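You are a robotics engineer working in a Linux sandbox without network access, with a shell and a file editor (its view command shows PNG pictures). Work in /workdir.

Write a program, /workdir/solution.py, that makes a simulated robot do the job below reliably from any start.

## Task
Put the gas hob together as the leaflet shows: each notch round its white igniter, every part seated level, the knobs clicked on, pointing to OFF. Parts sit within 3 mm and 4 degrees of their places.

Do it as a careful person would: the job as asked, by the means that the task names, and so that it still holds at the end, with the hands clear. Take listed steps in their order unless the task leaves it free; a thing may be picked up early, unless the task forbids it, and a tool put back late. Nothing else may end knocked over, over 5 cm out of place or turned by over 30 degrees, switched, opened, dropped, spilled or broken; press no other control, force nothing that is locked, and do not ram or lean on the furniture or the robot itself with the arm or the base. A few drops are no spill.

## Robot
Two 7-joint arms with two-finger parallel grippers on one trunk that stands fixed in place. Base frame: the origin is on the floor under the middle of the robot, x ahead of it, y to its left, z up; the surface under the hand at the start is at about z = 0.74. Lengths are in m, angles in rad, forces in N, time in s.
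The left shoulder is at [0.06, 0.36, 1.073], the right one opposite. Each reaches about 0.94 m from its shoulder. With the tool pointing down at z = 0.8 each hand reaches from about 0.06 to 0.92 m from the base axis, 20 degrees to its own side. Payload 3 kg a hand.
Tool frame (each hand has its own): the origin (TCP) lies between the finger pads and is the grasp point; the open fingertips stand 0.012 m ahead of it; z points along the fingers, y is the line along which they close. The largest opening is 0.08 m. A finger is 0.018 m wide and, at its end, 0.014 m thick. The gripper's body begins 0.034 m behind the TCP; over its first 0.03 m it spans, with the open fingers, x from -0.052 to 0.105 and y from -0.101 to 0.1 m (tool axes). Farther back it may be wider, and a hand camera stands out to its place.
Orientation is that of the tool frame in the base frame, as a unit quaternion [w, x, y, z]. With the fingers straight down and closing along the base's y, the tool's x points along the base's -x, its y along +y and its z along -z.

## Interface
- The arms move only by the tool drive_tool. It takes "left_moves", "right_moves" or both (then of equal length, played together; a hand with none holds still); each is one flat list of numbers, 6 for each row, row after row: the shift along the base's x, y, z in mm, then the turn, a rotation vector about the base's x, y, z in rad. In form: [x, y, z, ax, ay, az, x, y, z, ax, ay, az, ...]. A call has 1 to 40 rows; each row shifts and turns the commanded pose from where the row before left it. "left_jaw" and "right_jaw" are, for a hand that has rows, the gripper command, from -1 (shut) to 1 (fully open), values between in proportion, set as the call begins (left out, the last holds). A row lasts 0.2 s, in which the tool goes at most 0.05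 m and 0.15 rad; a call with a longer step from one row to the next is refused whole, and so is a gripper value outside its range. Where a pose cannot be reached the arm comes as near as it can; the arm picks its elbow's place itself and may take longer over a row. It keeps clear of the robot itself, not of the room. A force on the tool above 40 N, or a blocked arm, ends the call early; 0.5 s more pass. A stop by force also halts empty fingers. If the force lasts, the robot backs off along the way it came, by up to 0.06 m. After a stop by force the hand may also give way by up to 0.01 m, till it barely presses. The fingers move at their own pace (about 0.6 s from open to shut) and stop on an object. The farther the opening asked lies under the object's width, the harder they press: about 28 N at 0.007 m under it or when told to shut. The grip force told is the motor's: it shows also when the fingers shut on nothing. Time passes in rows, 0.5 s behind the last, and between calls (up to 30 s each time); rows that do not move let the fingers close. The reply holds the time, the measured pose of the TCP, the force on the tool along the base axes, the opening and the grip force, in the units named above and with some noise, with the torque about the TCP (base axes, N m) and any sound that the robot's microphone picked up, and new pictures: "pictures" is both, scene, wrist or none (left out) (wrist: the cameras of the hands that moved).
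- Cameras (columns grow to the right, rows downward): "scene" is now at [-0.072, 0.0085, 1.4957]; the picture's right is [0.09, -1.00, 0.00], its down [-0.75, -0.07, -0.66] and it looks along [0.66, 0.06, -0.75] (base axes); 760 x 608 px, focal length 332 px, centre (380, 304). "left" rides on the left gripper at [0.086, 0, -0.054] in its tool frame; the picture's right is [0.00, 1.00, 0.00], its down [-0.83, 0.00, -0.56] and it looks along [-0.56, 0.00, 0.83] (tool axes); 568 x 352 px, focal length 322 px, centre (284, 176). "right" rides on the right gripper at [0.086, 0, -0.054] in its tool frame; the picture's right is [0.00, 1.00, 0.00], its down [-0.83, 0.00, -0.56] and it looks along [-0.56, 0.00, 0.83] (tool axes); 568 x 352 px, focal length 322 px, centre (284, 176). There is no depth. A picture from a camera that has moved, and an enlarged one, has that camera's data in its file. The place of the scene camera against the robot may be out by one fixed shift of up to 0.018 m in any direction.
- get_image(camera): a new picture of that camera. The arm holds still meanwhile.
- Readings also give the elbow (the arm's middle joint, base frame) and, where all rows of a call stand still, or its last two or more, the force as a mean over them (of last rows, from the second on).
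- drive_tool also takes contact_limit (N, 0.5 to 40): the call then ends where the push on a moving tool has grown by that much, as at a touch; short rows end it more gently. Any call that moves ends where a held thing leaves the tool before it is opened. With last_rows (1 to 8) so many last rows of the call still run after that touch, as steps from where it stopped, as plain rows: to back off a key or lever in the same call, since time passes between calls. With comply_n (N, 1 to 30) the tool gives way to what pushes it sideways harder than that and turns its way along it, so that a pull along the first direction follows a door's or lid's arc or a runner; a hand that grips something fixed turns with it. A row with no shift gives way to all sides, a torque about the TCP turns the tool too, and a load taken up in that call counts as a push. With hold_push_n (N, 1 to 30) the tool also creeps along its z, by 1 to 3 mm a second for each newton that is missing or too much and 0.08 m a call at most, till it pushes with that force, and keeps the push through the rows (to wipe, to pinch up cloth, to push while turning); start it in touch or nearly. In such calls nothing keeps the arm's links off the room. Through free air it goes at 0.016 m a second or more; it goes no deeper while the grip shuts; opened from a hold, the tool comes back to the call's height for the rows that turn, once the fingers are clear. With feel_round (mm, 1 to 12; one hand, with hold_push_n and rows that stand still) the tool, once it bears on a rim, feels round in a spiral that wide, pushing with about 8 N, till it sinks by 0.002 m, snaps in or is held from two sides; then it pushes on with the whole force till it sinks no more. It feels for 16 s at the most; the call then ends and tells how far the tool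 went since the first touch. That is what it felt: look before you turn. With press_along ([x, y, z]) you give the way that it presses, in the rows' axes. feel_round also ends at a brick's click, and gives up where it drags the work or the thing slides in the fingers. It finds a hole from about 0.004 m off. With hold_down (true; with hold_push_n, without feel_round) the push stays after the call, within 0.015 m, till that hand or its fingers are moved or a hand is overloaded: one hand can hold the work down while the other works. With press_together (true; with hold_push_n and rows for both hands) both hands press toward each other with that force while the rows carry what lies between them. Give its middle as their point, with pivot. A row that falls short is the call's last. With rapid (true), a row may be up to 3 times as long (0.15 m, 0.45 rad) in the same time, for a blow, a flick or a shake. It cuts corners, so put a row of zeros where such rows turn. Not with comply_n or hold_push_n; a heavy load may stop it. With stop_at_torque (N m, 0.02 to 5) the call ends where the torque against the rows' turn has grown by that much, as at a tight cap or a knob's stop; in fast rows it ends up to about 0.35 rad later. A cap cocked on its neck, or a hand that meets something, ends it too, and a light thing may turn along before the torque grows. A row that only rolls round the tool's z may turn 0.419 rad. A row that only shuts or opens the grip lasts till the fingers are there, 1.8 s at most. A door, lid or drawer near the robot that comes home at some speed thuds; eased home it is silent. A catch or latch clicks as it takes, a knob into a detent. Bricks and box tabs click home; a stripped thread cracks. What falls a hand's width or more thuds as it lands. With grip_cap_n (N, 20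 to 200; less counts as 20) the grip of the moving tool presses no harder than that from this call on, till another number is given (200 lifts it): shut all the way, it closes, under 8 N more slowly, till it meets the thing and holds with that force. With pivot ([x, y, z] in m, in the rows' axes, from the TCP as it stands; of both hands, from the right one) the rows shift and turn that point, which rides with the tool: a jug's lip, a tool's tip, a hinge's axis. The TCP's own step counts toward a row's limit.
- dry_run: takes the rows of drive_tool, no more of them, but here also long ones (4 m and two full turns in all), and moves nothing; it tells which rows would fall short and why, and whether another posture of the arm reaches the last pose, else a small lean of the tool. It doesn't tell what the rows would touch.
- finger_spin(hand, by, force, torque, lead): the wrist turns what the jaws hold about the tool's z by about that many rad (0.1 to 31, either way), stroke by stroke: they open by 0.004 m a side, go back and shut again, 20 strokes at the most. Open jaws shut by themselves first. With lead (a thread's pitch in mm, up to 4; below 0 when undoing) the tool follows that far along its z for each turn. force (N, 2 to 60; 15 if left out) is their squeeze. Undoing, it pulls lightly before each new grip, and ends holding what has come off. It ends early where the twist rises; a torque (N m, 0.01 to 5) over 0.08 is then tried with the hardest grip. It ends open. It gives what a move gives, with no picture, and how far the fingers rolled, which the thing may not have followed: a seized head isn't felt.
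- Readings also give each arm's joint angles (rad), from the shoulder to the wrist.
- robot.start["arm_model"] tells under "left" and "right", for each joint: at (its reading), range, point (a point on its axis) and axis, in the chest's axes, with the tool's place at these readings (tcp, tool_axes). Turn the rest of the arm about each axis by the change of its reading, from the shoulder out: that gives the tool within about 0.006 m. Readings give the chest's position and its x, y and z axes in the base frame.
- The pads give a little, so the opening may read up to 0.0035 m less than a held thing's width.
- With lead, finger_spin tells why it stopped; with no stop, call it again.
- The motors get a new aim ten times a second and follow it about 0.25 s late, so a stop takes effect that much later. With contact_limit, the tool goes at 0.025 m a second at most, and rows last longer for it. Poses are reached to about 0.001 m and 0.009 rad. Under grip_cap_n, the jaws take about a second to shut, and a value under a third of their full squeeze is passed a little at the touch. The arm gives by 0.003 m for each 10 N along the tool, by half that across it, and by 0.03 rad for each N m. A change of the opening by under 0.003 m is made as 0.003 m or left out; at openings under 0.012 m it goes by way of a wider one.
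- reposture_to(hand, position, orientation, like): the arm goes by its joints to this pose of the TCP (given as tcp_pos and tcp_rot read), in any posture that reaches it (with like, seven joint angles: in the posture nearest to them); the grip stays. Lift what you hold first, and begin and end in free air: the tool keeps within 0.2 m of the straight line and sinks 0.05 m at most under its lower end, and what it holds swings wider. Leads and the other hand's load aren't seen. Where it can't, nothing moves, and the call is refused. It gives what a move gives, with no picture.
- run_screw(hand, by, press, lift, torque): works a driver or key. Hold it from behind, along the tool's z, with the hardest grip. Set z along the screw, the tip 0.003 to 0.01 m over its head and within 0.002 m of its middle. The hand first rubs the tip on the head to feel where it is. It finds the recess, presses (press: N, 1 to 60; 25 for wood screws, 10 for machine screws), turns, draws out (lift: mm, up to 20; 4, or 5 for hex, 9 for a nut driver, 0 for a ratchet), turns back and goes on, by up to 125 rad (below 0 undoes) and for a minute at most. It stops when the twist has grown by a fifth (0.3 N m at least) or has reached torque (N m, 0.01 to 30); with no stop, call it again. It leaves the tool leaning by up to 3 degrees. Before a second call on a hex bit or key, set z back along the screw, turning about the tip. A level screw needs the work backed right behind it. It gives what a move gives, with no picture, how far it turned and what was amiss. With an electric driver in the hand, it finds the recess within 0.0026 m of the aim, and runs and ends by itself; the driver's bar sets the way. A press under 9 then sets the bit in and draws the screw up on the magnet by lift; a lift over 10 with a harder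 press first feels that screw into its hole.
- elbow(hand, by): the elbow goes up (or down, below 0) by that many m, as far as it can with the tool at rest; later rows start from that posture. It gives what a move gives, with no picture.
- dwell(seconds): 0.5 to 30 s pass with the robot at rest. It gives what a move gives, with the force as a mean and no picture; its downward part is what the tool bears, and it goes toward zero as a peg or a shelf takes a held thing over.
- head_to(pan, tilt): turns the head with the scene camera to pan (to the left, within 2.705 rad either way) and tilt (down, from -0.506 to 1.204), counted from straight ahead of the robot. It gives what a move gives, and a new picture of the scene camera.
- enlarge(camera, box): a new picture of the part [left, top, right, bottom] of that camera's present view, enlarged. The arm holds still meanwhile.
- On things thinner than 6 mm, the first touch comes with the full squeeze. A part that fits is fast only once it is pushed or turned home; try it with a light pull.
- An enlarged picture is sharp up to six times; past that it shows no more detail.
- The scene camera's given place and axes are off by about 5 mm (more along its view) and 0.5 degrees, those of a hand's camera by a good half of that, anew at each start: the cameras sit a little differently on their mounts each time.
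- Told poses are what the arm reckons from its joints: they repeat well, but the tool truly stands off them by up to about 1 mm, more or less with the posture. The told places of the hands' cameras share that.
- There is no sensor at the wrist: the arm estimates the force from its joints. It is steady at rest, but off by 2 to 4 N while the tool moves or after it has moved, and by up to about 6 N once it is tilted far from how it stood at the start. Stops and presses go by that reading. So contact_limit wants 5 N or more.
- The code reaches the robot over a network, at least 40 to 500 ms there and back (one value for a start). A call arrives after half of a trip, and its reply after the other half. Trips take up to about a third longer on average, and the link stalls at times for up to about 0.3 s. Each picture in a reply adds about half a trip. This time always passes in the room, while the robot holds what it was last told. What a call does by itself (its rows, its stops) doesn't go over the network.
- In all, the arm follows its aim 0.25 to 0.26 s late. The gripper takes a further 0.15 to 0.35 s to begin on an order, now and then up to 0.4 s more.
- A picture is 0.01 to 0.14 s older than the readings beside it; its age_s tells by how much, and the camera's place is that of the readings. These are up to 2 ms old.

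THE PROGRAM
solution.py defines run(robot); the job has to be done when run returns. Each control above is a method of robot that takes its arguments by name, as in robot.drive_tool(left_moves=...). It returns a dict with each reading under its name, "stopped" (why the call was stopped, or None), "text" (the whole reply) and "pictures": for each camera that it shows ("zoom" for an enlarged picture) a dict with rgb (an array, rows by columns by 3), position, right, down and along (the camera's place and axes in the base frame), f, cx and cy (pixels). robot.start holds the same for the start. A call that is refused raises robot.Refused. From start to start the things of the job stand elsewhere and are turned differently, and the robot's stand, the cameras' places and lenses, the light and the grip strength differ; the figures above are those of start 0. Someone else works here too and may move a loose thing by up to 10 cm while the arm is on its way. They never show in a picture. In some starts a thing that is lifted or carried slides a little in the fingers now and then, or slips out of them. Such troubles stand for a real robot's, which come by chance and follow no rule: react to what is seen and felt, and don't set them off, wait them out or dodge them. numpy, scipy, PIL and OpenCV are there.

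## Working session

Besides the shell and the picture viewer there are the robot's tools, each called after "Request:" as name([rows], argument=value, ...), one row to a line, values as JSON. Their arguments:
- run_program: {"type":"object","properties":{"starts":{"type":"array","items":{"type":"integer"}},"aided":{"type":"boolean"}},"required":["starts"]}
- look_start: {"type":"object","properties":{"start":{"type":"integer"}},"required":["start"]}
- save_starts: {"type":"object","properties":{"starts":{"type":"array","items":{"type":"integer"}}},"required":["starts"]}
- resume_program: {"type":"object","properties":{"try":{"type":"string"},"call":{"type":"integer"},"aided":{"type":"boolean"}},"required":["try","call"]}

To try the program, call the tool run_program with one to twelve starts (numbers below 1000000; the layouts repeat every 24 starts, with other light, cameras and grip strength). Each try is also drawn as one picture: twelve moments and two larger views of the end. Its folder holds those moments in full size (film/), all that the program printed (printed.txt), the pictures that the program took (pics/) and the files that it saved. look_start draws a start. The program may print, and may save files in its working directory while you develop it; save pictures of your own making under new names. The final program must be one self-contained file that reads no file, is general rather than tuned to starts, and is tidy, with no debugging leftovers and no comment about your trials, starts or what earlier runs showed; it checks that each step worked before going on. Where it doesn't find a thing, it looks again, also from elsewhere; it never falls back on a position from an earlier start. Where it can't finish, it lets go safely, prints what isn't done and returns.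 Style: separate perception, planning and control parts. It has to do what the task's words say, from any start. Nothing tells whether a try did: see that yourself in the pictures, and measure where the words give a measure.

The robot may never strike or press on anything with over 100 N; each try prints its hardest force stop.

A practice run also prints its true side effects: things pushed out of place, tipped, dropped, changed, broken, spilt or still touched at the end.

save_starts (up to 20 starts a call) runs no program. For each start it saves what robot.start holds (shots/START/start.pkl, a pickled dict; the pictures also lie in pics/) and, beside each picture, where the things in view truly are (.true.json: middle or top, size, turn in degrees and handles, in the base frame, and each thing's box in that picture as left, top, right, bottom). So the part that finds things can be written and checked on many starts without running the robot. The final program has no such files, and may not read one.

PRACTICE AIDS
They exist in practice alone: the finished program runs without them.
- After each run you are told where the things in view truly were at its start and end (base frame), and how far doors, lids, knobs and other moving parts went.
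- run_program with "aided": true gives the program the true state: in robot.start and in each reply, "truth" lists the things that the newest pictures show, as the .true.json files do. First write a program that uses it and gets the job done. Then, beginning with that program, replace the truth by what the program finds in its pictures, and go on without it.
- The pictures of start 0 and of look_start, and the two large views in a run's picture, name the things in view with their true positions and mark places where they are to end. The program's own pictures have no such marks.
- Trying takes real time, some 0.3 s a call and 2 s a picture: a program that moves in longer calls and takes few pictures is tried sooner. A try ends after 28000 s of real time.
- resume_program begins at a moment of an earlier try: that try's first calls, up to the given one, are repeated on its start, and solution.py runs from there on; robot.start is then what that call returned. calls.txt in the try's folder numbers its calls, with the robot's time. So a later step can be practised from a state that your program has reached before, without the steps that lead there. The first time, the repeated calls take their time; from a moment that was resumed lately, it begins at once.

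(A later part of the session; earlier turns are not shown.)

View /tmp/m0.png

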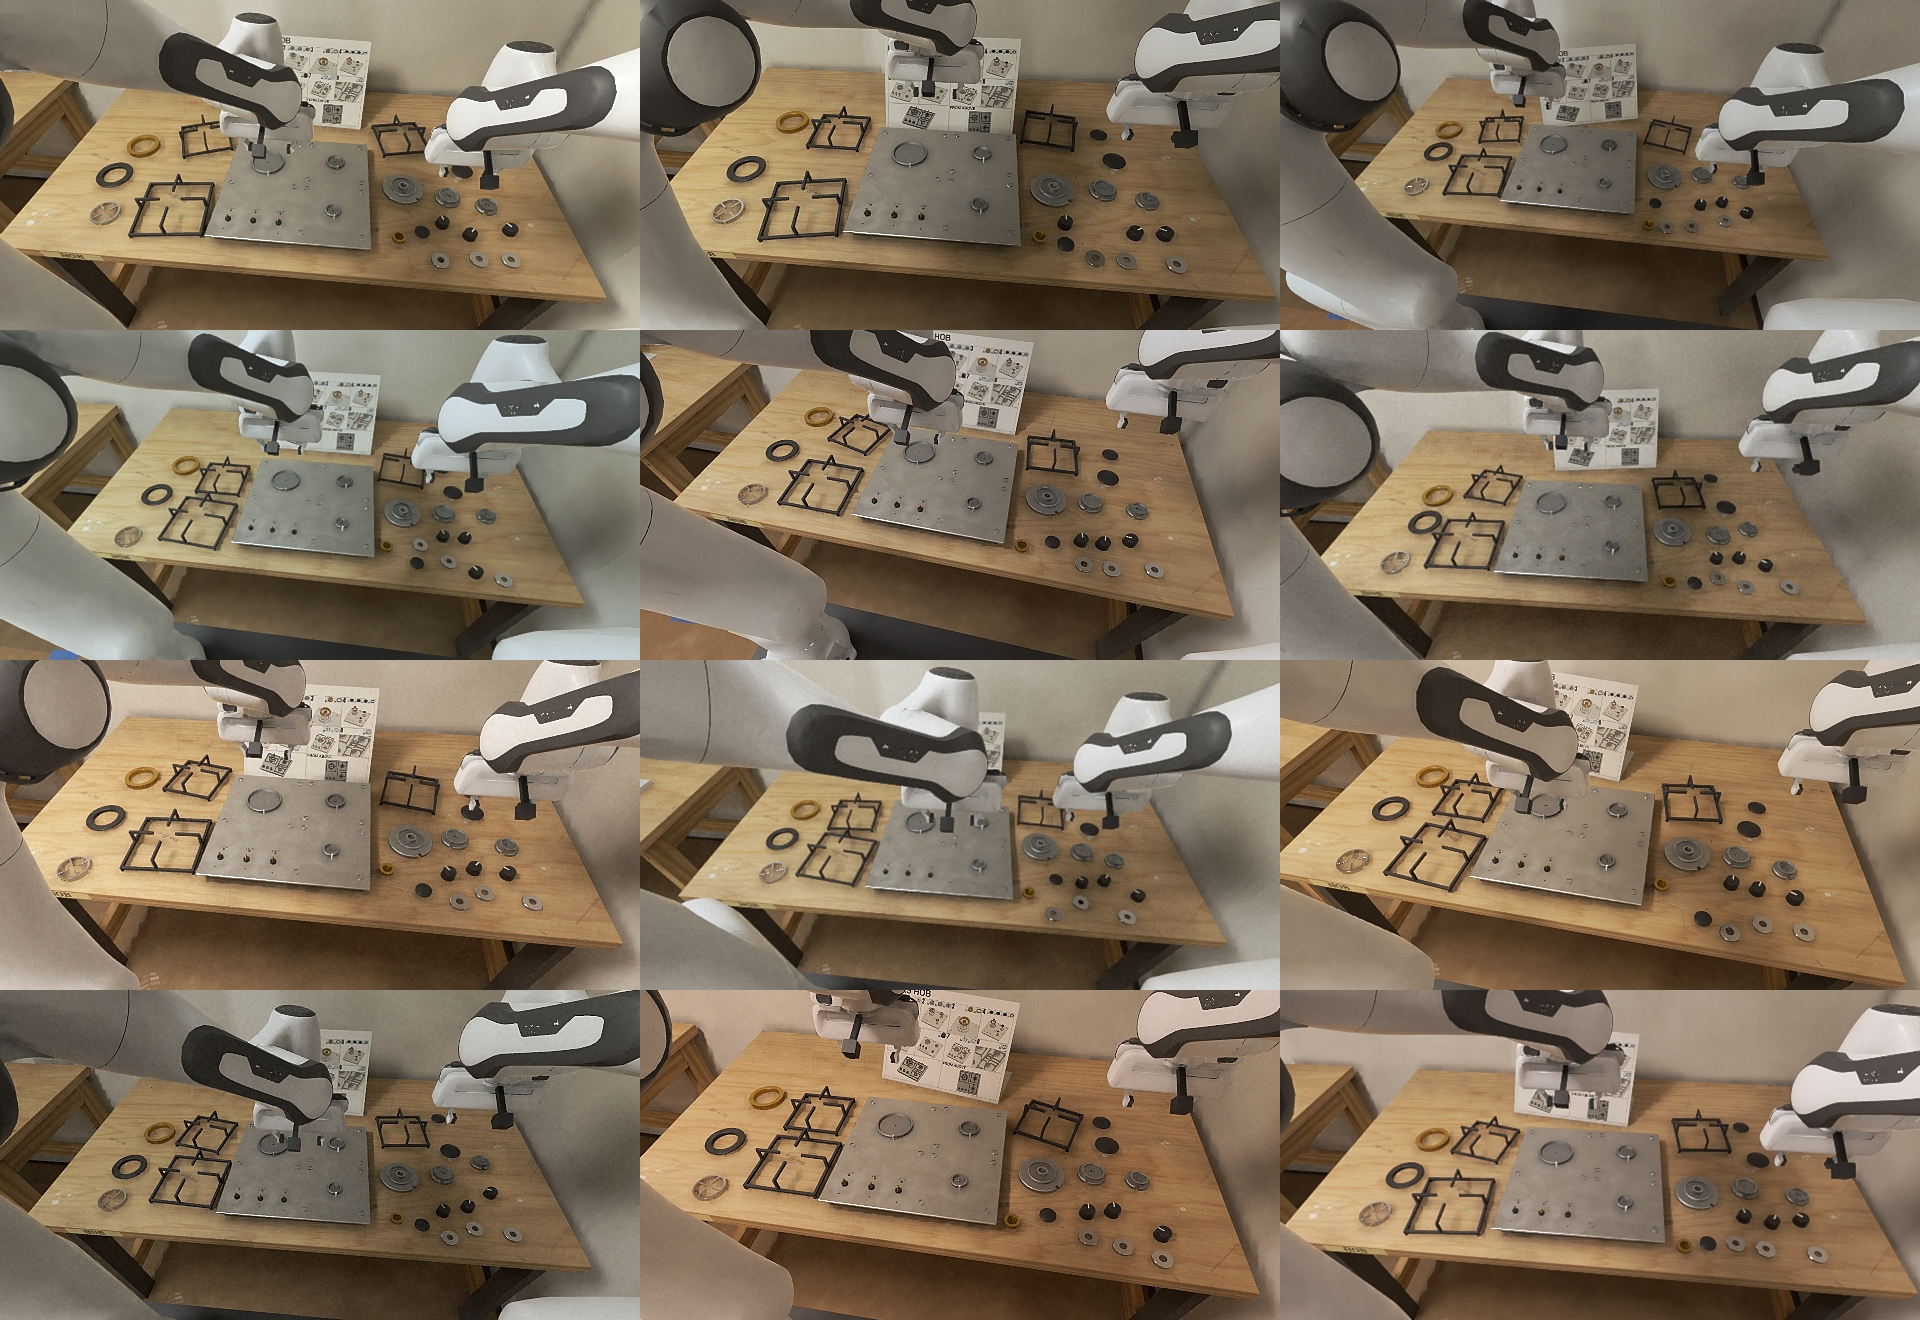

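View /tmp/m1.png

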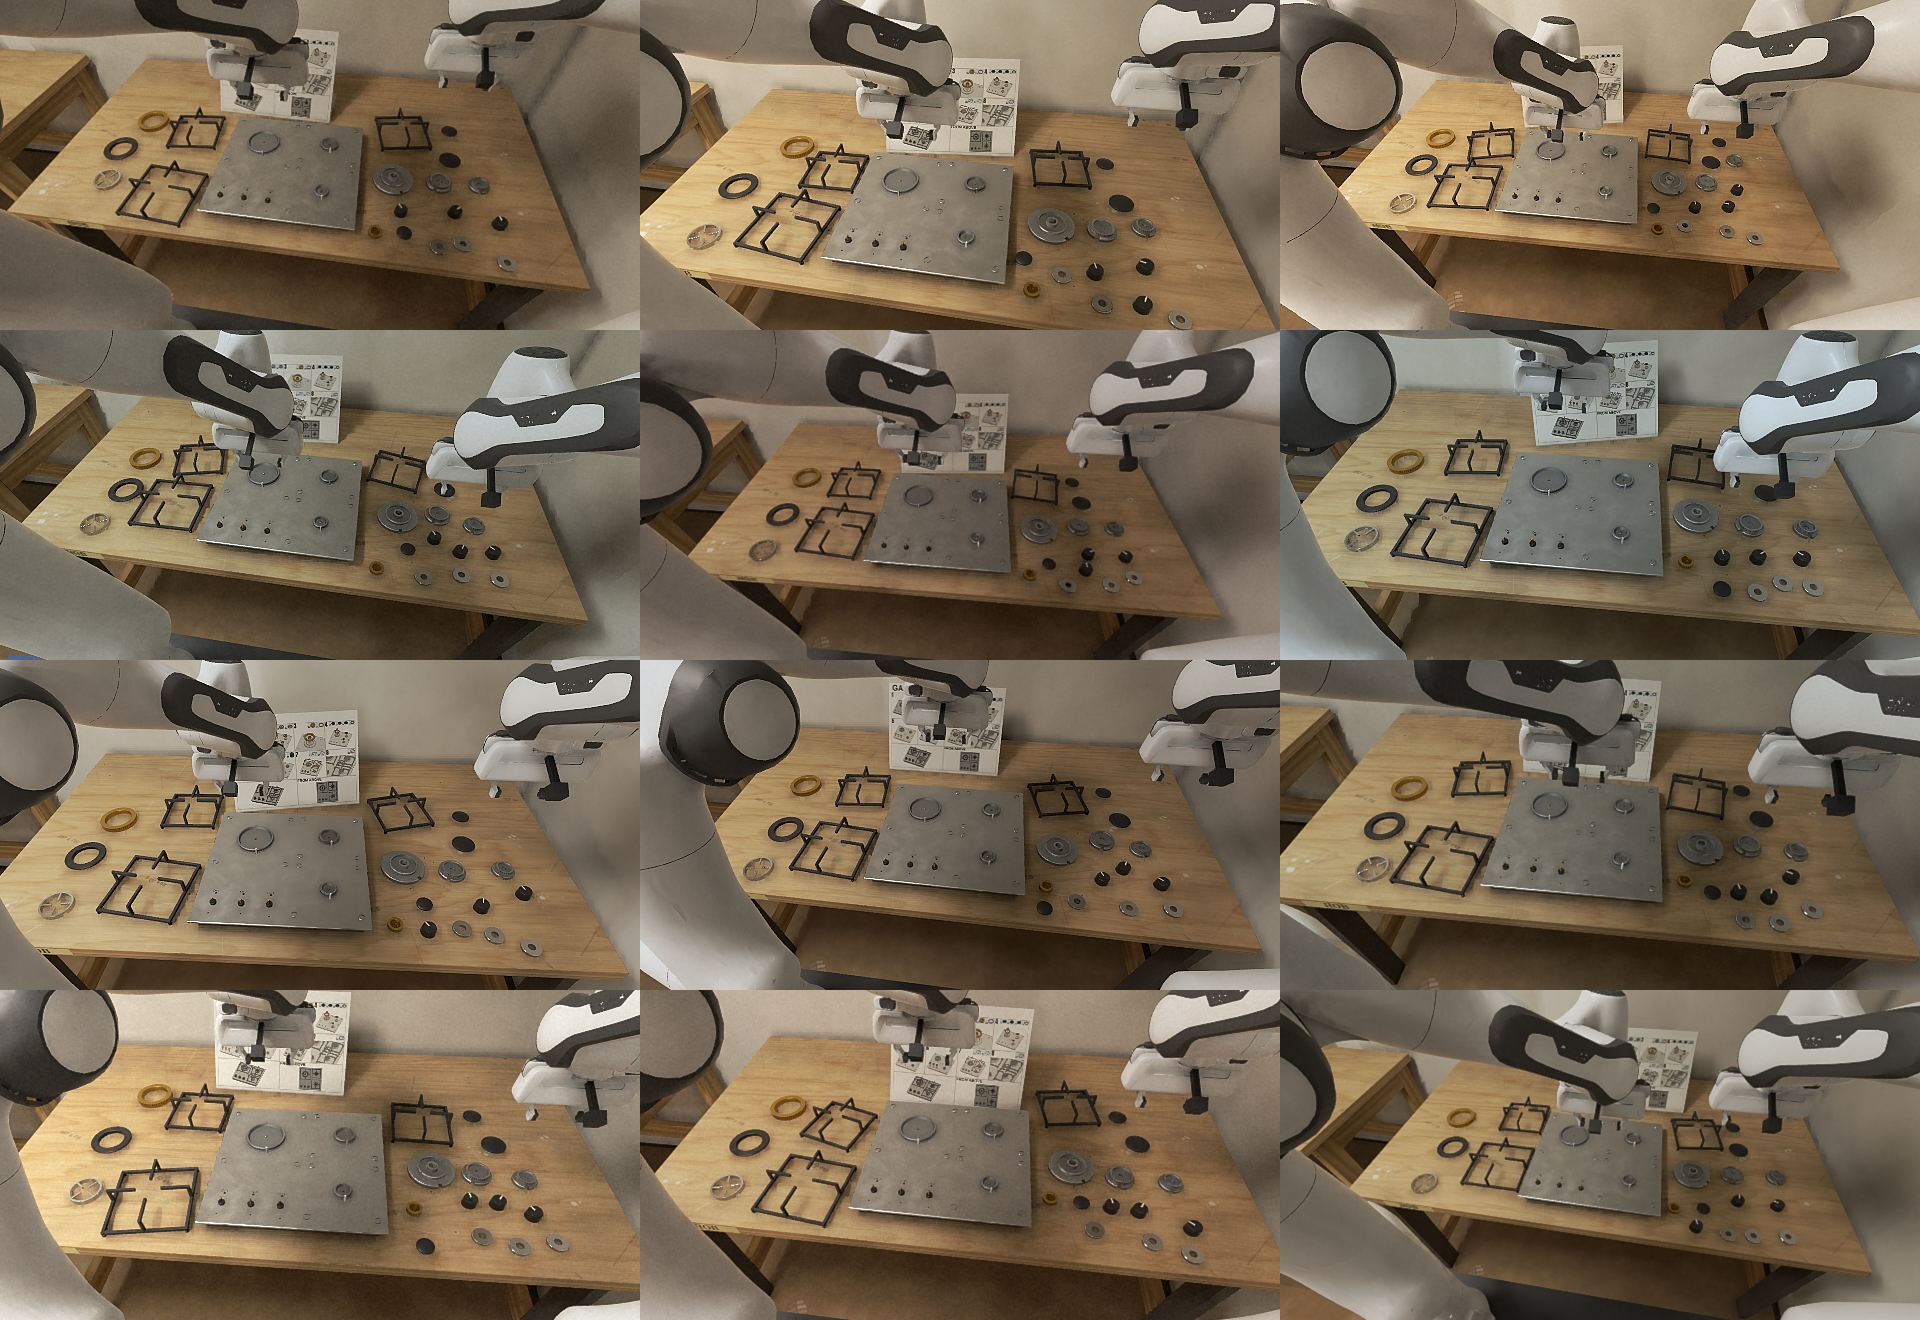

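```bash
cd /workdir; mkdir -p dev; cat > dev/base.py <<'E'
import numpy as np, os, sys, time
from scipy.spatial.transform import Rotation as Rot
DOWN = np.diag([-1.0, 1.0, -1.0])
def Rz(a): return Rot.from_rotvec([0,0,a]).as_matrix()
def Ry(a): return Rot.from_rotvec([0,a,0]).as_matrix()
def Rx(a): return Rot.from_rotvec([a,0,0]).as_matrix()
class Bot:
    def __init__(s, robot):
        s.r=robot; s.last=robot.start
    def pose(s,h):
        q=s.last[h+'_tcp_rot']
        return np.array(s.last[h+'_tcp_pos']), Rot.from_quat([q[1],q[2],q[3],q[0]]).as_matrix()
    def go(s,h,p,R,step=0.045,**kw):
        p0,R0=s.pose(h); d=np.array(p)-p0; w=Rot.from_matrix(R@R0.T).as_rotvec()
        n=int(max(1,np.ceil(np.linalg.norm(d)/step),np.ceil(np.linalg.norm(w)/0.14)))
        rows=[float(x) for x in np.r_[d*1000/n,w/n]]*n
        s.last=s.r.drive_tool(**{h+'_moves':rows},**kw)
        p1,R1=s.pose(h)
        print('go',h,np.round(p,4),'err',np.round((p1-p)*1000,1),np.round(Rot.from_matrix(R1@R.T).as_rotvec(),3),s.last['stopped'],s.last['clock'],s.last[h+'_joint angles'])
        return s.last
E
cat dev/base.py > solution.py; cat >> solution.py <<'E'
def run(robot):
    print(os.getcwd(), os.listdir('.'))
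    b=Bot(robot)
    print(robot.start.get('truth'))
    b.go('left',[0.5,0.6,1.1],DOWN)
    r=b.go('right',[0.5,-0.55,1.1],DOWN,pictures='scene')
    print(r['text'])
    r=robot.enlarge(camera='scene',box=[300,135,460,255])
    print(r['text']); print(r.keys())
    r=robot.enlarge(camera='scene',box=[280,240,460,370])
    b.go('left',[0.75,0.15,1.0],Ry(-0.5)@DOWN,pictures='wrist')
    r=robot.enlarge(camera='left',box=[100,100,468,352])
    b.go('left',[0.85,0.15,0.95],Ry(-0.6)@DOWN,pictures='wrist')
    r=robot.enlarge(camera='left',box=[100,50,468,302])
    print(r['text'])
E
```

```text
(no output)
```

Request:
run_program(starts=[0], aided=true)

```text
start 0: the program ran to its end; ended at 15 s after 8 calls; force stops 0; side effects: none; picture: runs/004_start0/film.png
truly, at the start (base frame, m): wok burner base middle [0.664, -0.23, 0.752], turned -58.0 degrees; brass flame ring middle [0.781, 0.656, 0.748], turned -101.0 degrees; black ring cap middle [0.636, 0.69, 0.745], turned -100.0 degrees; brass inner crown middle [0.474, -0.2, 0.749], turned -64.0 degrees; wok burner cap middle [0.502, -0.269, 0.746], turned -93.0 degrees; large burner crown middle [0.64, -0.365, 0.75], turned -128.0 degrees; large burner cap middle [0.764, -0.434, 0.746], turned -95.0 degrees; small burner crown middle [0.615, -0.474, 0.75], turned -120.0 degrees; small burner cap middle [0.901, -0.4, 0.746], turned -93.0 degrees; knob bezel middle [0.416, -0.306, 0.744], turned -108.0 degrees; knob bezel middle [0.429, -0.408, 0.744], turned -94.0 degrees; knob bezel middle [0.434, -0.491, 0.744], turned -108.0 degrees; large pan support middle [0.518, 0.449, 0.768], turned -84.0 degrees; small pan support middle [0.844, 0.451, 0.768], turned -69.0 degrees; small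 pan support middle [0.909, -0.244, 0.768], turned -78.0 degrees; coffee pot ring middle [0.483, 0.642, 0.746], turned -89.0 degrees
truly, at the end (base frame, m): wok burner base middle [0.664, -0.23, 0.752], turned -58.0 degrees; brass flame ring middle [0.781, 0.656, 0.748], turned -101.0 degrees; brass inner crown middle [0.474, -0.2, 0.749], turned -64.0 degrees; wok burner cap middle [0.502, -0.269, 0.746], turned -93.0 degrees; large burner crown middle [0.64, -0.365, 0.75], turned -128.0 degrees; large burner cap middle [0.764, -0.434, 0.746], turned -95.0 degrees; small burner crown middle [0.615, -0.474, 0.75], turned -120.0 degrees; small burner cap middle [0.901, -0.4, 0.746], turned -93.0 degrees; knob bezel middle [0.416, -0.306, 0.744], turned -108.0 degrees; knob bezel middle [0.429, -0.408, 0.744], turned -94.0 degrees; knob bezel middle [0.434, -0.491, 0.744], turned -108.0 degrees; large pan support middle [0.518, 0.449, 0.768], turned -84.0 degrees; small pan support middle [0.844, 0.451, 0.768], turned -69.0 degrees; small pan support middle [0.909, -0.244, 0.768], turned -78.0 degrees; control knob middle [0.538, -0.331, 0.751], turned -73.0 degrees; control knob middle [0.504, -0.4, 0.751], turned -131.0 degrees
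.306, 0.744], 'size': [0.046, 0.046, 0.008], 'yaw': -108.0, 'tilt': 0, 'foot_top_z': [0.74, 0.748]}, {'name': 'knob bezel', 'centre': [0.429, -0.408, 0.744], 'size': [0.046, 0.046, 0.008], 'yaw': -94.0, 'tilt': 0, 'foot_top_z': [0.74, 0.748]}, {'name': 'knob bezel', 'centre': [0.434, -0.491, 0.744], 'size': [0.046, 0.046, 0.008], 'yaw': -108.0, 'tilt': 0, 'foot_top_z': [0.74, 0.748]}, {'name': 'large pan support', 'centre': [0.518, 0.449, 0.768], 'size': [0.202, 0.202, 0.055], 'yaw': -84.0, 'tilt': 0, 'foot_top_z': [0.74, 0.795]}, {'name': 'small pan support', 'centre': [0.844, 0.451, 0.768], 'size': [0.172, 0.172, 0.055], 'yaw': -69.0, 'tilt': 0, 'foot_top_z': [0.74, 0.795]}, {'name': 'small pan support', 'centre': [0.909, -0.244, 0.768], 'size': [0.172, 0.172, 0.055], 'yaw': -78.0, 'tilt': 0, 'foot_top_z': [0.74, 0.795]}, {'name': 'coffee pot ring', 'centre': [0.483, 0.642, 0.746], 'size': [0.082, 0.082, 0.012], 'yaw': -89.0, 'tilt': 0, 'foot_top_z': [0.74, 0.752]}]
go left [0.5 0.6 1.1] err [-0.4 -0.8  0.2] [ 0.    -0.002  0.002] None 3.7 [-0.04, -0.18, -0.435, 2.178, -0.084, 1.127, -0.433]
go right [ 0.5  -0.55  1.1 ] err [0.4 0.4 0.2] [0. 0. 0.] None 6.7 [-0.152, -0.232, -0.237, 2.244, -0.061, 1.124, -0.358]
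clock: 6.7
left_tcp_pos: [0.4996, 0.5991, 1.1003]
left_tcp_rot: [0.001, -0.001, 1.0, 0.0]
left_force: [-1.3, 0.4, -0.4]
left_wrist_torque: [-0.03, -0.17, 0.0]
left_opening: 0.0799
left_finger_force: 0.1
left_joint angles: [-0.04, -0.18, -0.435, 2.178, -0.084, 1.127, -0.433]
left_elbow: [0.075, 0.395, 1.3971]
right_tcp_pos: [0.5004, -0.5496, 1.1002]
right_tcp_rot: [0.0, 0.0, 1.0, 0.0]
right_force: [0.1, 0.6, -0.1]
right_wrist_torque: [-0.1, 0.0, 0.07]
right_opening: 0.0799
right_finger_force: 0.1
right_joint angles: [-0.152, -0.232, -0.237, 2.244, -0.061, 1.124, -0.358]
right_elbow: [0.062, -0.3801, 1.399]
right joints allow a turn about the tool's z of: [2.443, -3.316]
chest position: [0.0002, 0.0001, 1.0729]
chest axes: [[1.0, 0.0, 0.0], [0.0, 1.0, 0.0], [0.0, 0.0, 1.0]]
head pan, tilt: [0.093, 0.85]
4.75 times; it has an f, cx and cy of its own
dict_keys(['stopped', 'text', '4.75 times; it has an f, cx and cy of its own', 'truth', 'pictures'])
go left [0.75 0.15 1.  ] err [ 0.   3.4 -0.1] [ 0.004  0.001 -0.001] None 11.8 [0.449, 0.415, -0.164, 1.861, -0.218, 0.401, 0.492]
go left [0.85 0.15 0.95] err [-0.2 -1.9  0.5] [-0.009  0.001  0.001] None 14.6 [0.384, 0.764, -0.152, 1.468, -0.18, 0.344, 0.461]
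1.40 times; it has an f, cx and cy of its own
```

```bash
cd /workdir; ls -R runs/004_start0; head -c 600 runs/004_start0/printed.txt; cat runs/004_start0/calls.txt
```

```text
runs/004_start0:
calls.txt
film
film.png
pics
printed.txt
solution.py

runs/004_start0/film:
00_0s.png
01_0s.png
02_7s.png
03_7s.png
04_7s.png
05_7s.png
06_12s.png
07_12s.png
08_12s.png
09_12s.png
10_15s.png
11_15s.png

runs/004_start0/pics:
000_left.json
000_left.png
000_right.json
000_right.png
000_scene.json
000_scene.png
002_scene.json
002_scene.png
003_zoom.json
003_zoom.png
004_zoom.json
004_zoom.png
005_left.json
005_left.png
007_zoom.json
007_zoom.png
008_left.json
008_left.png
009_zoom.json
009_zoom.png
/workdir/runs/004_start0 ['.link', 'solution.py', 'printed.txt', 'pics']
[{'name': 'wok burner base', 'centre': [0.664, -0.23, 0.752], 'size': [0.124, 0.122, 0.024], 'yaw': -58.0, 'tilt': 0, 'foot_top_z': [0.74, 0.764]}, {'name': 'brass flame ring', 'centre': [0.781, 0.656, 0.748], 'size': [0.108, 0.108, 0.016], 'yaw': -101.0, 'tilt': 0, 'foot_top_z': [0.74, 0.756]}, {'name': 'black ring cap', 'centre': [0.636, 0.69, 0.745], 'size': [0.112, 0.112, 0.011], 'yaw': -100.0, 'tilt': 0, 'foot_top_z': [0.74, 0.751]}, {'name': 'brass inner crown', 'centre': [0.474, -0.2, 0.749], 'size': [0.038, 0.038,1 3.7 s drive_tool
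2 6.7 s drive_tool
3 7.2 s enlarge
4 7.7 s enlarge
5 11.8 s drive_tool
6 12.3 s enlarge
7 14.6 s drive_tool
8 15.0 s enlarge
```

View /workdir/runs/004_start0/film.png

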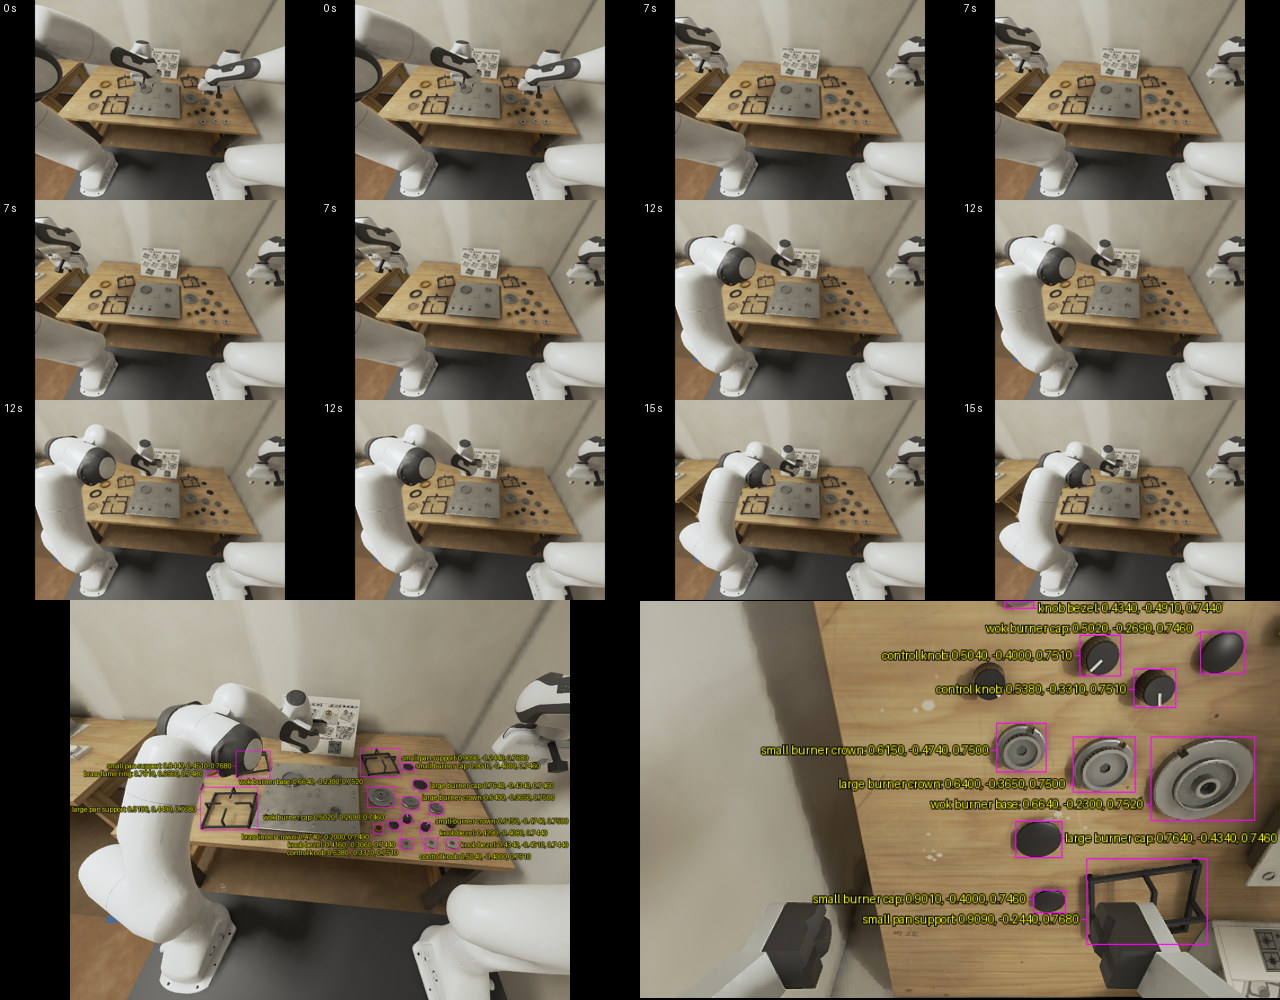

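View /workdir/runs/004_start0/pics/003_zoom.png

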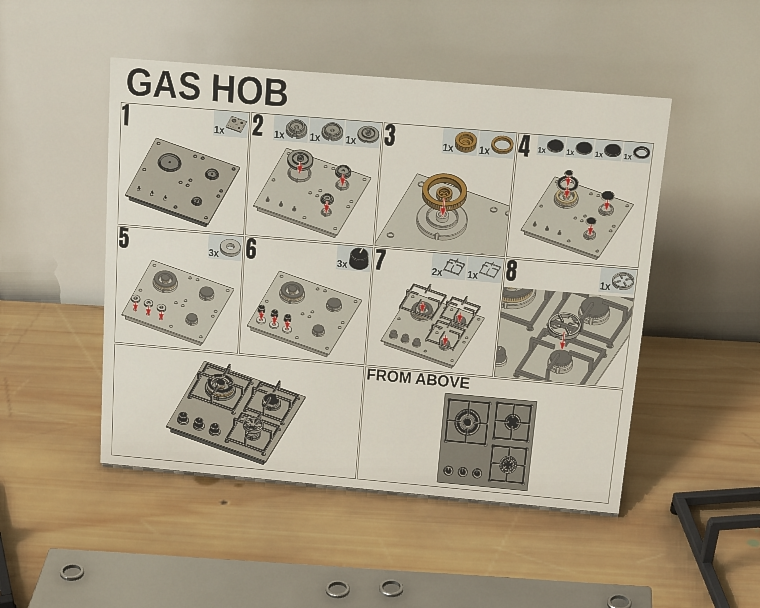

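View /workdir/runs/004_start0/pics/004_zoom.png

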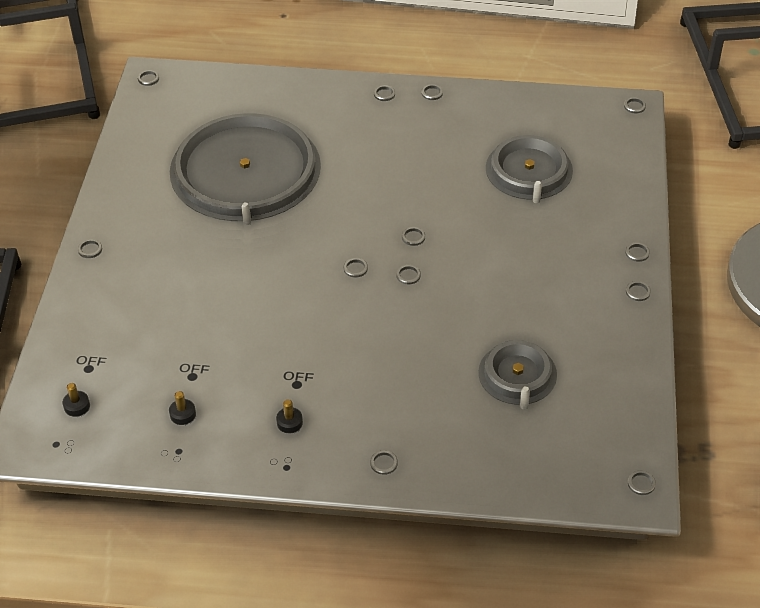

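View /workdir/runs/004_start0/pics/008_left.png

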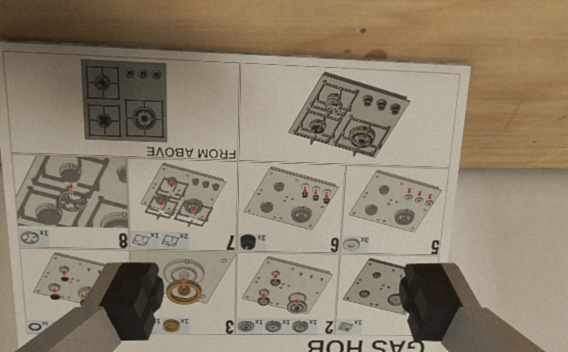

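```bash
cd /workdir; cat >> dev/base.py <<'E'
import cv2
CAM_P=np.array([0.086,0,-0.054])
def proj(p,P):
    d=np.asarray(P)-p['position']; z=d@p['along']
    return np.stack([p['cx']+p['f']*(d@p['right'])/z,p['cy']+p['f']*(d@p['down'])/z],-1)
def zoom_at(robot,h,pic,P,rad,name=None):
    u,v=proj(pic,P); z=(np.asarray(P)-pic['position'])@pic['along']; H,W=pic['rgb'].shape[:2]
    hh=max(pic['f']*rad/z,H/12); hw=hh*W/H
    hh=min(hh,H/2); hw=min(hw,W/2)
    u=np.clip(u,hw,W-hw); v=np.clip(v,hh,H-hh)
    r=robot.enlarge(camera=h,box=[int(u-hw),int(v-hh),int(u+hw),int(v+hh)])
    z=r['pictures']['zoom']
    if name: cv2.imwrite(name+'.png',z['rgb'][::-1,::-1,::-1] if h!='scene' else z['rgb'][:,:,::-1])
    return z
def aim(P,R,dist,up=0.0):
    a=np.arctan2(0.56,0.83)-up
    return np.array(P)-R@(CAM_P+dist*np.array([-np.sin(a),0,np.cos(a)]))
E
cat dev/base.py > solution.py; cat >> solution.py <<'E'
def run(robot):
    b=Bot(robot)
    b.go('right',[0.5,-0.4,1.1],DOWN)
    b.go('left',[0.75,0.15,1.0],Ry(-0.5)@DOWN)
    b.go('left',[0.85,0.15,0.98],Ry(-0.6)@DOWN,pictures='wrist')
    b.go('left',[0.85,0.12,1.02],Ry(-0.6)@DOWN,pictures='wrist')
    i=0
    for box in [[40,90,200,190],[170,90,330,190],[300,90,460,190],[30,170,190,270],[150,170,310,270],[270,170,430,270],[380,170,540,270]]:
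        z=robot.enlarge(camera='left',box=box)['pictures']['zoom']; cv2.imwrite(f'leaf{i}.png',z['rgb'][::-1,::-1,::-1]); i+=1
    b.go('left',[0.6,0.4,1.05],DOWN)
    T={o['name']+str(k):o for k,o in enumerate(robot.start['truth'])}
    T['knob']=dict(centre=[0.538,-0.331,0.751],size=[0.04])
    for n,o in T.items():
        if n in('knob bezel10','knob bezel11','small pan support14'): continue
        P=np.array(o['centre']); h='left' if P[1]>0 else 'right'
        big=o['size'][0]>0.15
        for j,(tilt,up) in enumerate([(0.3,0.3),(-0.55,0.0)]):
            R=Ry(tilt)@DOWN
            dist=0.3 if big else (0.22 if j==0 else 0.3)
            p=aim(P,R,dist,up)
            p[2]=max(p[2],0.87)
            r=b.go(h,p,R,pictures='wrist')
            zoom_at(robot,h,r['pictures'][h],P,o['size'][0]*(0.62 if j==0 else 0.45),n.replace(' ','_')+f'_{j}')
E
```

```text
(no output)
```

Request:
run_program(starts=[0], aided=true)

```text
start 0: the program ran to its end; ended at 114 s after 68 calls; force stops 0; side effects: none; picture: runs/005_start0/film.png
truly, at the start (base frame, m): wok burner base middle [0.664, -0.23, 0.752], turned -58.0 degrees; brass flame ring middle [0.781, 0.656, 0.748], turned -101.0 degrees; black ring cap middle [0.636, 0.69, 0.745], turned -100.0 degrees; brass inner crown middle [0.474, -0.2, 0.749], turned -64.0 degrees; wok burner cap middle [0.502, -0.269, 0.746], turned -93.0 degrees; large burner crown middle [0.64, -0.365, 0.75], turned -128.0 degrees; large burner cap middle [0.764, -0.434, 0.746], turned -95.0 degrees; small burner crown middle [0.615, -0.474, 0.75], turned -120.0 degrees; small burner cap middle [0.901, -0.4, 0.746], turned -93.0 degrees; knob bezel middle [0.416, -0.306, 0.744], turned -108.0 degrees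; knob bezel middle [0.429, -0.408, 0.744], turned -94.0 degrees; knob bezel middle [0.434, -0.491, 0.744], turned -108.0 degrees; large pan support middle [0.518, 0.449, 0.768], turned -84.0 degrees; small pan support middle [0.844, 0.451, 0.768], turned -69.0 degrees; small pan support middle [0.909, -0.244, 0.768], turned -78.0 degrees; coffee pot ring middle [0.483, 0.642, 0.746], turned -89.0 degrees
truly, at the end (base frame, m): wok burner base middle [0.664, -0.23, 0.752], turned -58.0 degrees; brass flame ring middle [0.781, 0.656, 0.748], turned -101.0 degrees; black ring cap middle [0.636, 0.69, 0.745], turned -100.0 degrees; brass inner crown middle [0.474, -0.2, 0.749], turned -64.0 degrees; wok burner cap middle [0.502, -0.269, 0.746], turned -93.0 degrees; large burner crown middle [0.64, -0.365, 0.75], turned -128.0 degrees; large burner cap middle [0.764, -0.434, 0.746], turned -95.0 degrees; small burner crown middle [0.615, -0.474, 0.75], turned -120.0 degrees; small burner cap middle [0.901, -0.4, 0.746], turned -93.0 degrees; knob bezel middle [0.416, -0.306, 0.744], turned -108.0 degrees; knob bezel middle [0.429, -0.408, 0.744], turned -94.0 degrees; knob bezel middle [0.434, -0.491, 0.744], turned -108.0 degrees; large pan support middle [0.518, 0.449, 0.768], turned -84.0 degrees; small pan support middle [0.844, 0.451, 0.768], turned -69.0 degrees; small pan support middle [0.909, -0.244, 0.768], turned -78.0 degrees; coffee pot ring middle [0.483, 0.642, 0.746], turned -89.0 degrees
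 0.7076 -0.365   0.893 ] err [-0.4  1.5  0.6] [-0.005 -0.001 -0.003] None 53.8 [0.693, 0.965, -0.983, 1.464, 0.714, 1.442, -0.389]
go right [ 0.4685 -0.365   0.8732] err [ 1.1 -0.7 -0.5] [0.002 0.003 0.007] None 57.7 [1.525, 0.269, -1.314, 2.639, 2.307, 0.155, -1.995]
go right [ 0.8316 -0.434   0.889 ] err [-23.    3.5  -0.2] [-0.002 -0.049  0.   ] None 61.9 [0.065, 1.306, -0.583, 0.464, 0.515, 1.691, -0.187]
go right [ 0.5925 -0.434   0.87  ] err [-0.9  0.  -0.3] [-0.002  0.001 -0.001] None 65.5 [1.044, 0.588, -1.058, 2.358, 1.874, 0.408, -1.566]
go right [ 0.6826 -0.474   0.893 ] err [0.2 0.2 0.6] [-0.    -0.001 -0.002] None 68.3 [0.609, 0.983, -1.063, 1.541, 0.73, 1.419, -0.585]
go right [ 0.4435 -0.474   0.8732] err [ 1.1  0.9 -0.6] [0.001 0.005 0.004] None 71.9 [1.433, 0.202, -1.55, 2.714, 2.08, 0.272, -2.094]
go right [ 0.9686 -0.4     0.889 ] err [-125.7  -18.5   -3.7] [ 0.    -0.206  0.   ] None 76.1 [0.178, 1.333, -0.871, 0.553, 0.826, 1.532, -0.237]
go right [ 0.7295 -0.4     0.87  ] err [-0.6  0.5 -0.1] [0.    0.001 0.   ] None 79.6 [0.801, 0.794, -0.846, 1.946, 1.564, 0.408, -1.145]
go right [ 0.4836 -0.306   0.887 ] err [-0.5  0.4 -0.4] [ 0.001 -0.001  0.004] None 82.7 [1.501, 0.588, -1.381, 2.382, 0.679, 1.1, -0.396]
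go right [ 0.2445 -0.306   0.87  ] err [104.2   0.5   7. ] [0.002 0.366 0.001] None 85.8 [2.391, 1.182, -1.658, 3.032, 1.567, 1.047, -0.689]
go left [0.5861 0.449  0.991 ] err [-0.8 -0.5 -0.9] [ 0.004 -0.007 -0.003] None 88.9 [-0.265, 0.206, 0.119, 1.974, -0.073, 1.253, -0.112]
go left [0.3465 0.449  0.8912] err [-0.1  0.7  0.6] [-0.006  0.001 -0.002] None 92.6 [-0.218, -0.339, 0.126, 2.993, 2.166, 0.113, -2.231]
go left [0.9121 0.451  0.991 ] err [-93.9  -0.1 -17.8] [-0.004 -0.142  0.003] None 97.1 [-0.183, 1.143, 0.237, 0.492, -0.223, 1.677, -0.072]
go left [0.6725 0.451  0.8912] err [-1.4 -0.2  1.1] [ 0.003 -0.001  0.003] None 100.3 [-0.449, 0.405, 0.262, 2.304, -0.175, -0.094, -0.054]
go left [0.5506 0.642  0.889 ] err [0.7 0.2 0.6] [-0.006  0.003  0.003] None 103.2 [-0.738, 0.45, 0.274, 1.918, -0.283, 1.084, -0.3]
go left [0.3115 0.642  0.87  ] err [-0.1  0.1 -1.2] [0.007 0.005 0.004] None 107.0 [-1.143, -0.077, 0.309, 2.805, 1.538, 0.41, -2.279]
go right [ 0.6056 -0.331   0.894 ] err [ 0.3 -0.6 -0.1] [-0.006  0.003  0.003] None 109.5 [1.169, 1.122, -1.388, 1.895, 1.005, 1.518, -0.595]
go right [ 0.3665 -0.331   0.8742] err [ 0.1  0.7 -0. ] [ 0.005 -0.005  0.005] None 113.2 [2.358, 0.749, -1.63, 3.028, 2.231, 0.431, -1.339]
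```

```bash
cd /workdir; cat > dev/mont.py <<'E'
import sys
from PIL import Image, ImageDraw
out=sys.argv[1]; cols=int(sys.argv[2]); fs=sys.argv[3:]
ims=[Image.open(f).convert('RGB') for f in fs]
w=max(i.width for i in ims); h=max(i.height for i in ims)
W=Image.new('RGB',(w*cols,h*((len(ims)+cols-1)//cols)))
for k,(f,i) in enumerate(zip(fs,ims)):
    W.paste(i,((k%cols)*w,(k//cols)*h)); ImageDraw.Draw(W).text(((k%cols)*w+3,(k//cols)*h+3),f.split('/')[-1],fill=(255,255,0))
W.save(out); print(W.size)
E
cd runs/005_start0; ls; python3 ../../dev/mont.py /tmp/a.png 2 leaf*.png; python3 ../../dev/mont.py /tmp/b.png 2 wok_burner_base*.png brass*.png; python3 ../../dev/mont.py /tmp/c.png 2 black*.png wok_burner_cap*.png large_burner*.png;  python3 ../../dev/mont.py /tmp/d.png 2 small_burner_crown*.png knob*.png;  python3 ../../dev/mont.py /tmp/e.png 2 *pan*.png coffee*.png
```

```text
black_ring_cap2_0.png
black_ring_cap2_1.png
brass_flame_ring1_0.png
brass_flame_ring1_1.png
brass_inner_crown3_0.png
brass_inner_crown3_1.png
calls.txt
coffee_pot_ring15_0.png
coffee_pot_ring15_1.png
film
film.png
knob_0.png
knob_1.png
knob_bezel9_0.png
knob_bezel9_1.png
large_burner_cap6_0.png
large_burner_cap6_1.png
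large_burner_crown5_0.png
large_burner_crown5_1.png
large_pan_support12_0.png
large_pan_support12_1.png
leaf0.png
leaf1.png
leaf2.png
leaf3.png
leaf4.png
leaf5.png
leaf6.png
pics
printed.txt
small_burner_cap8_0.png
small_burner_cap8_1.png
small_burner_crown7_0.png
small_burner_crown7_1.png
small_pan_support13_0.png
small_pan_support13_1.png
solution.py
wok_burner_base0_0.png
wok_burner_base0_1.png
wok_burner_cap4_0.png
wok_burner_cap4_1.png
(1136, 1408)
(1136, 1056)
(1136, 1408)
(1136, 1056)
(1136, 1056)
```

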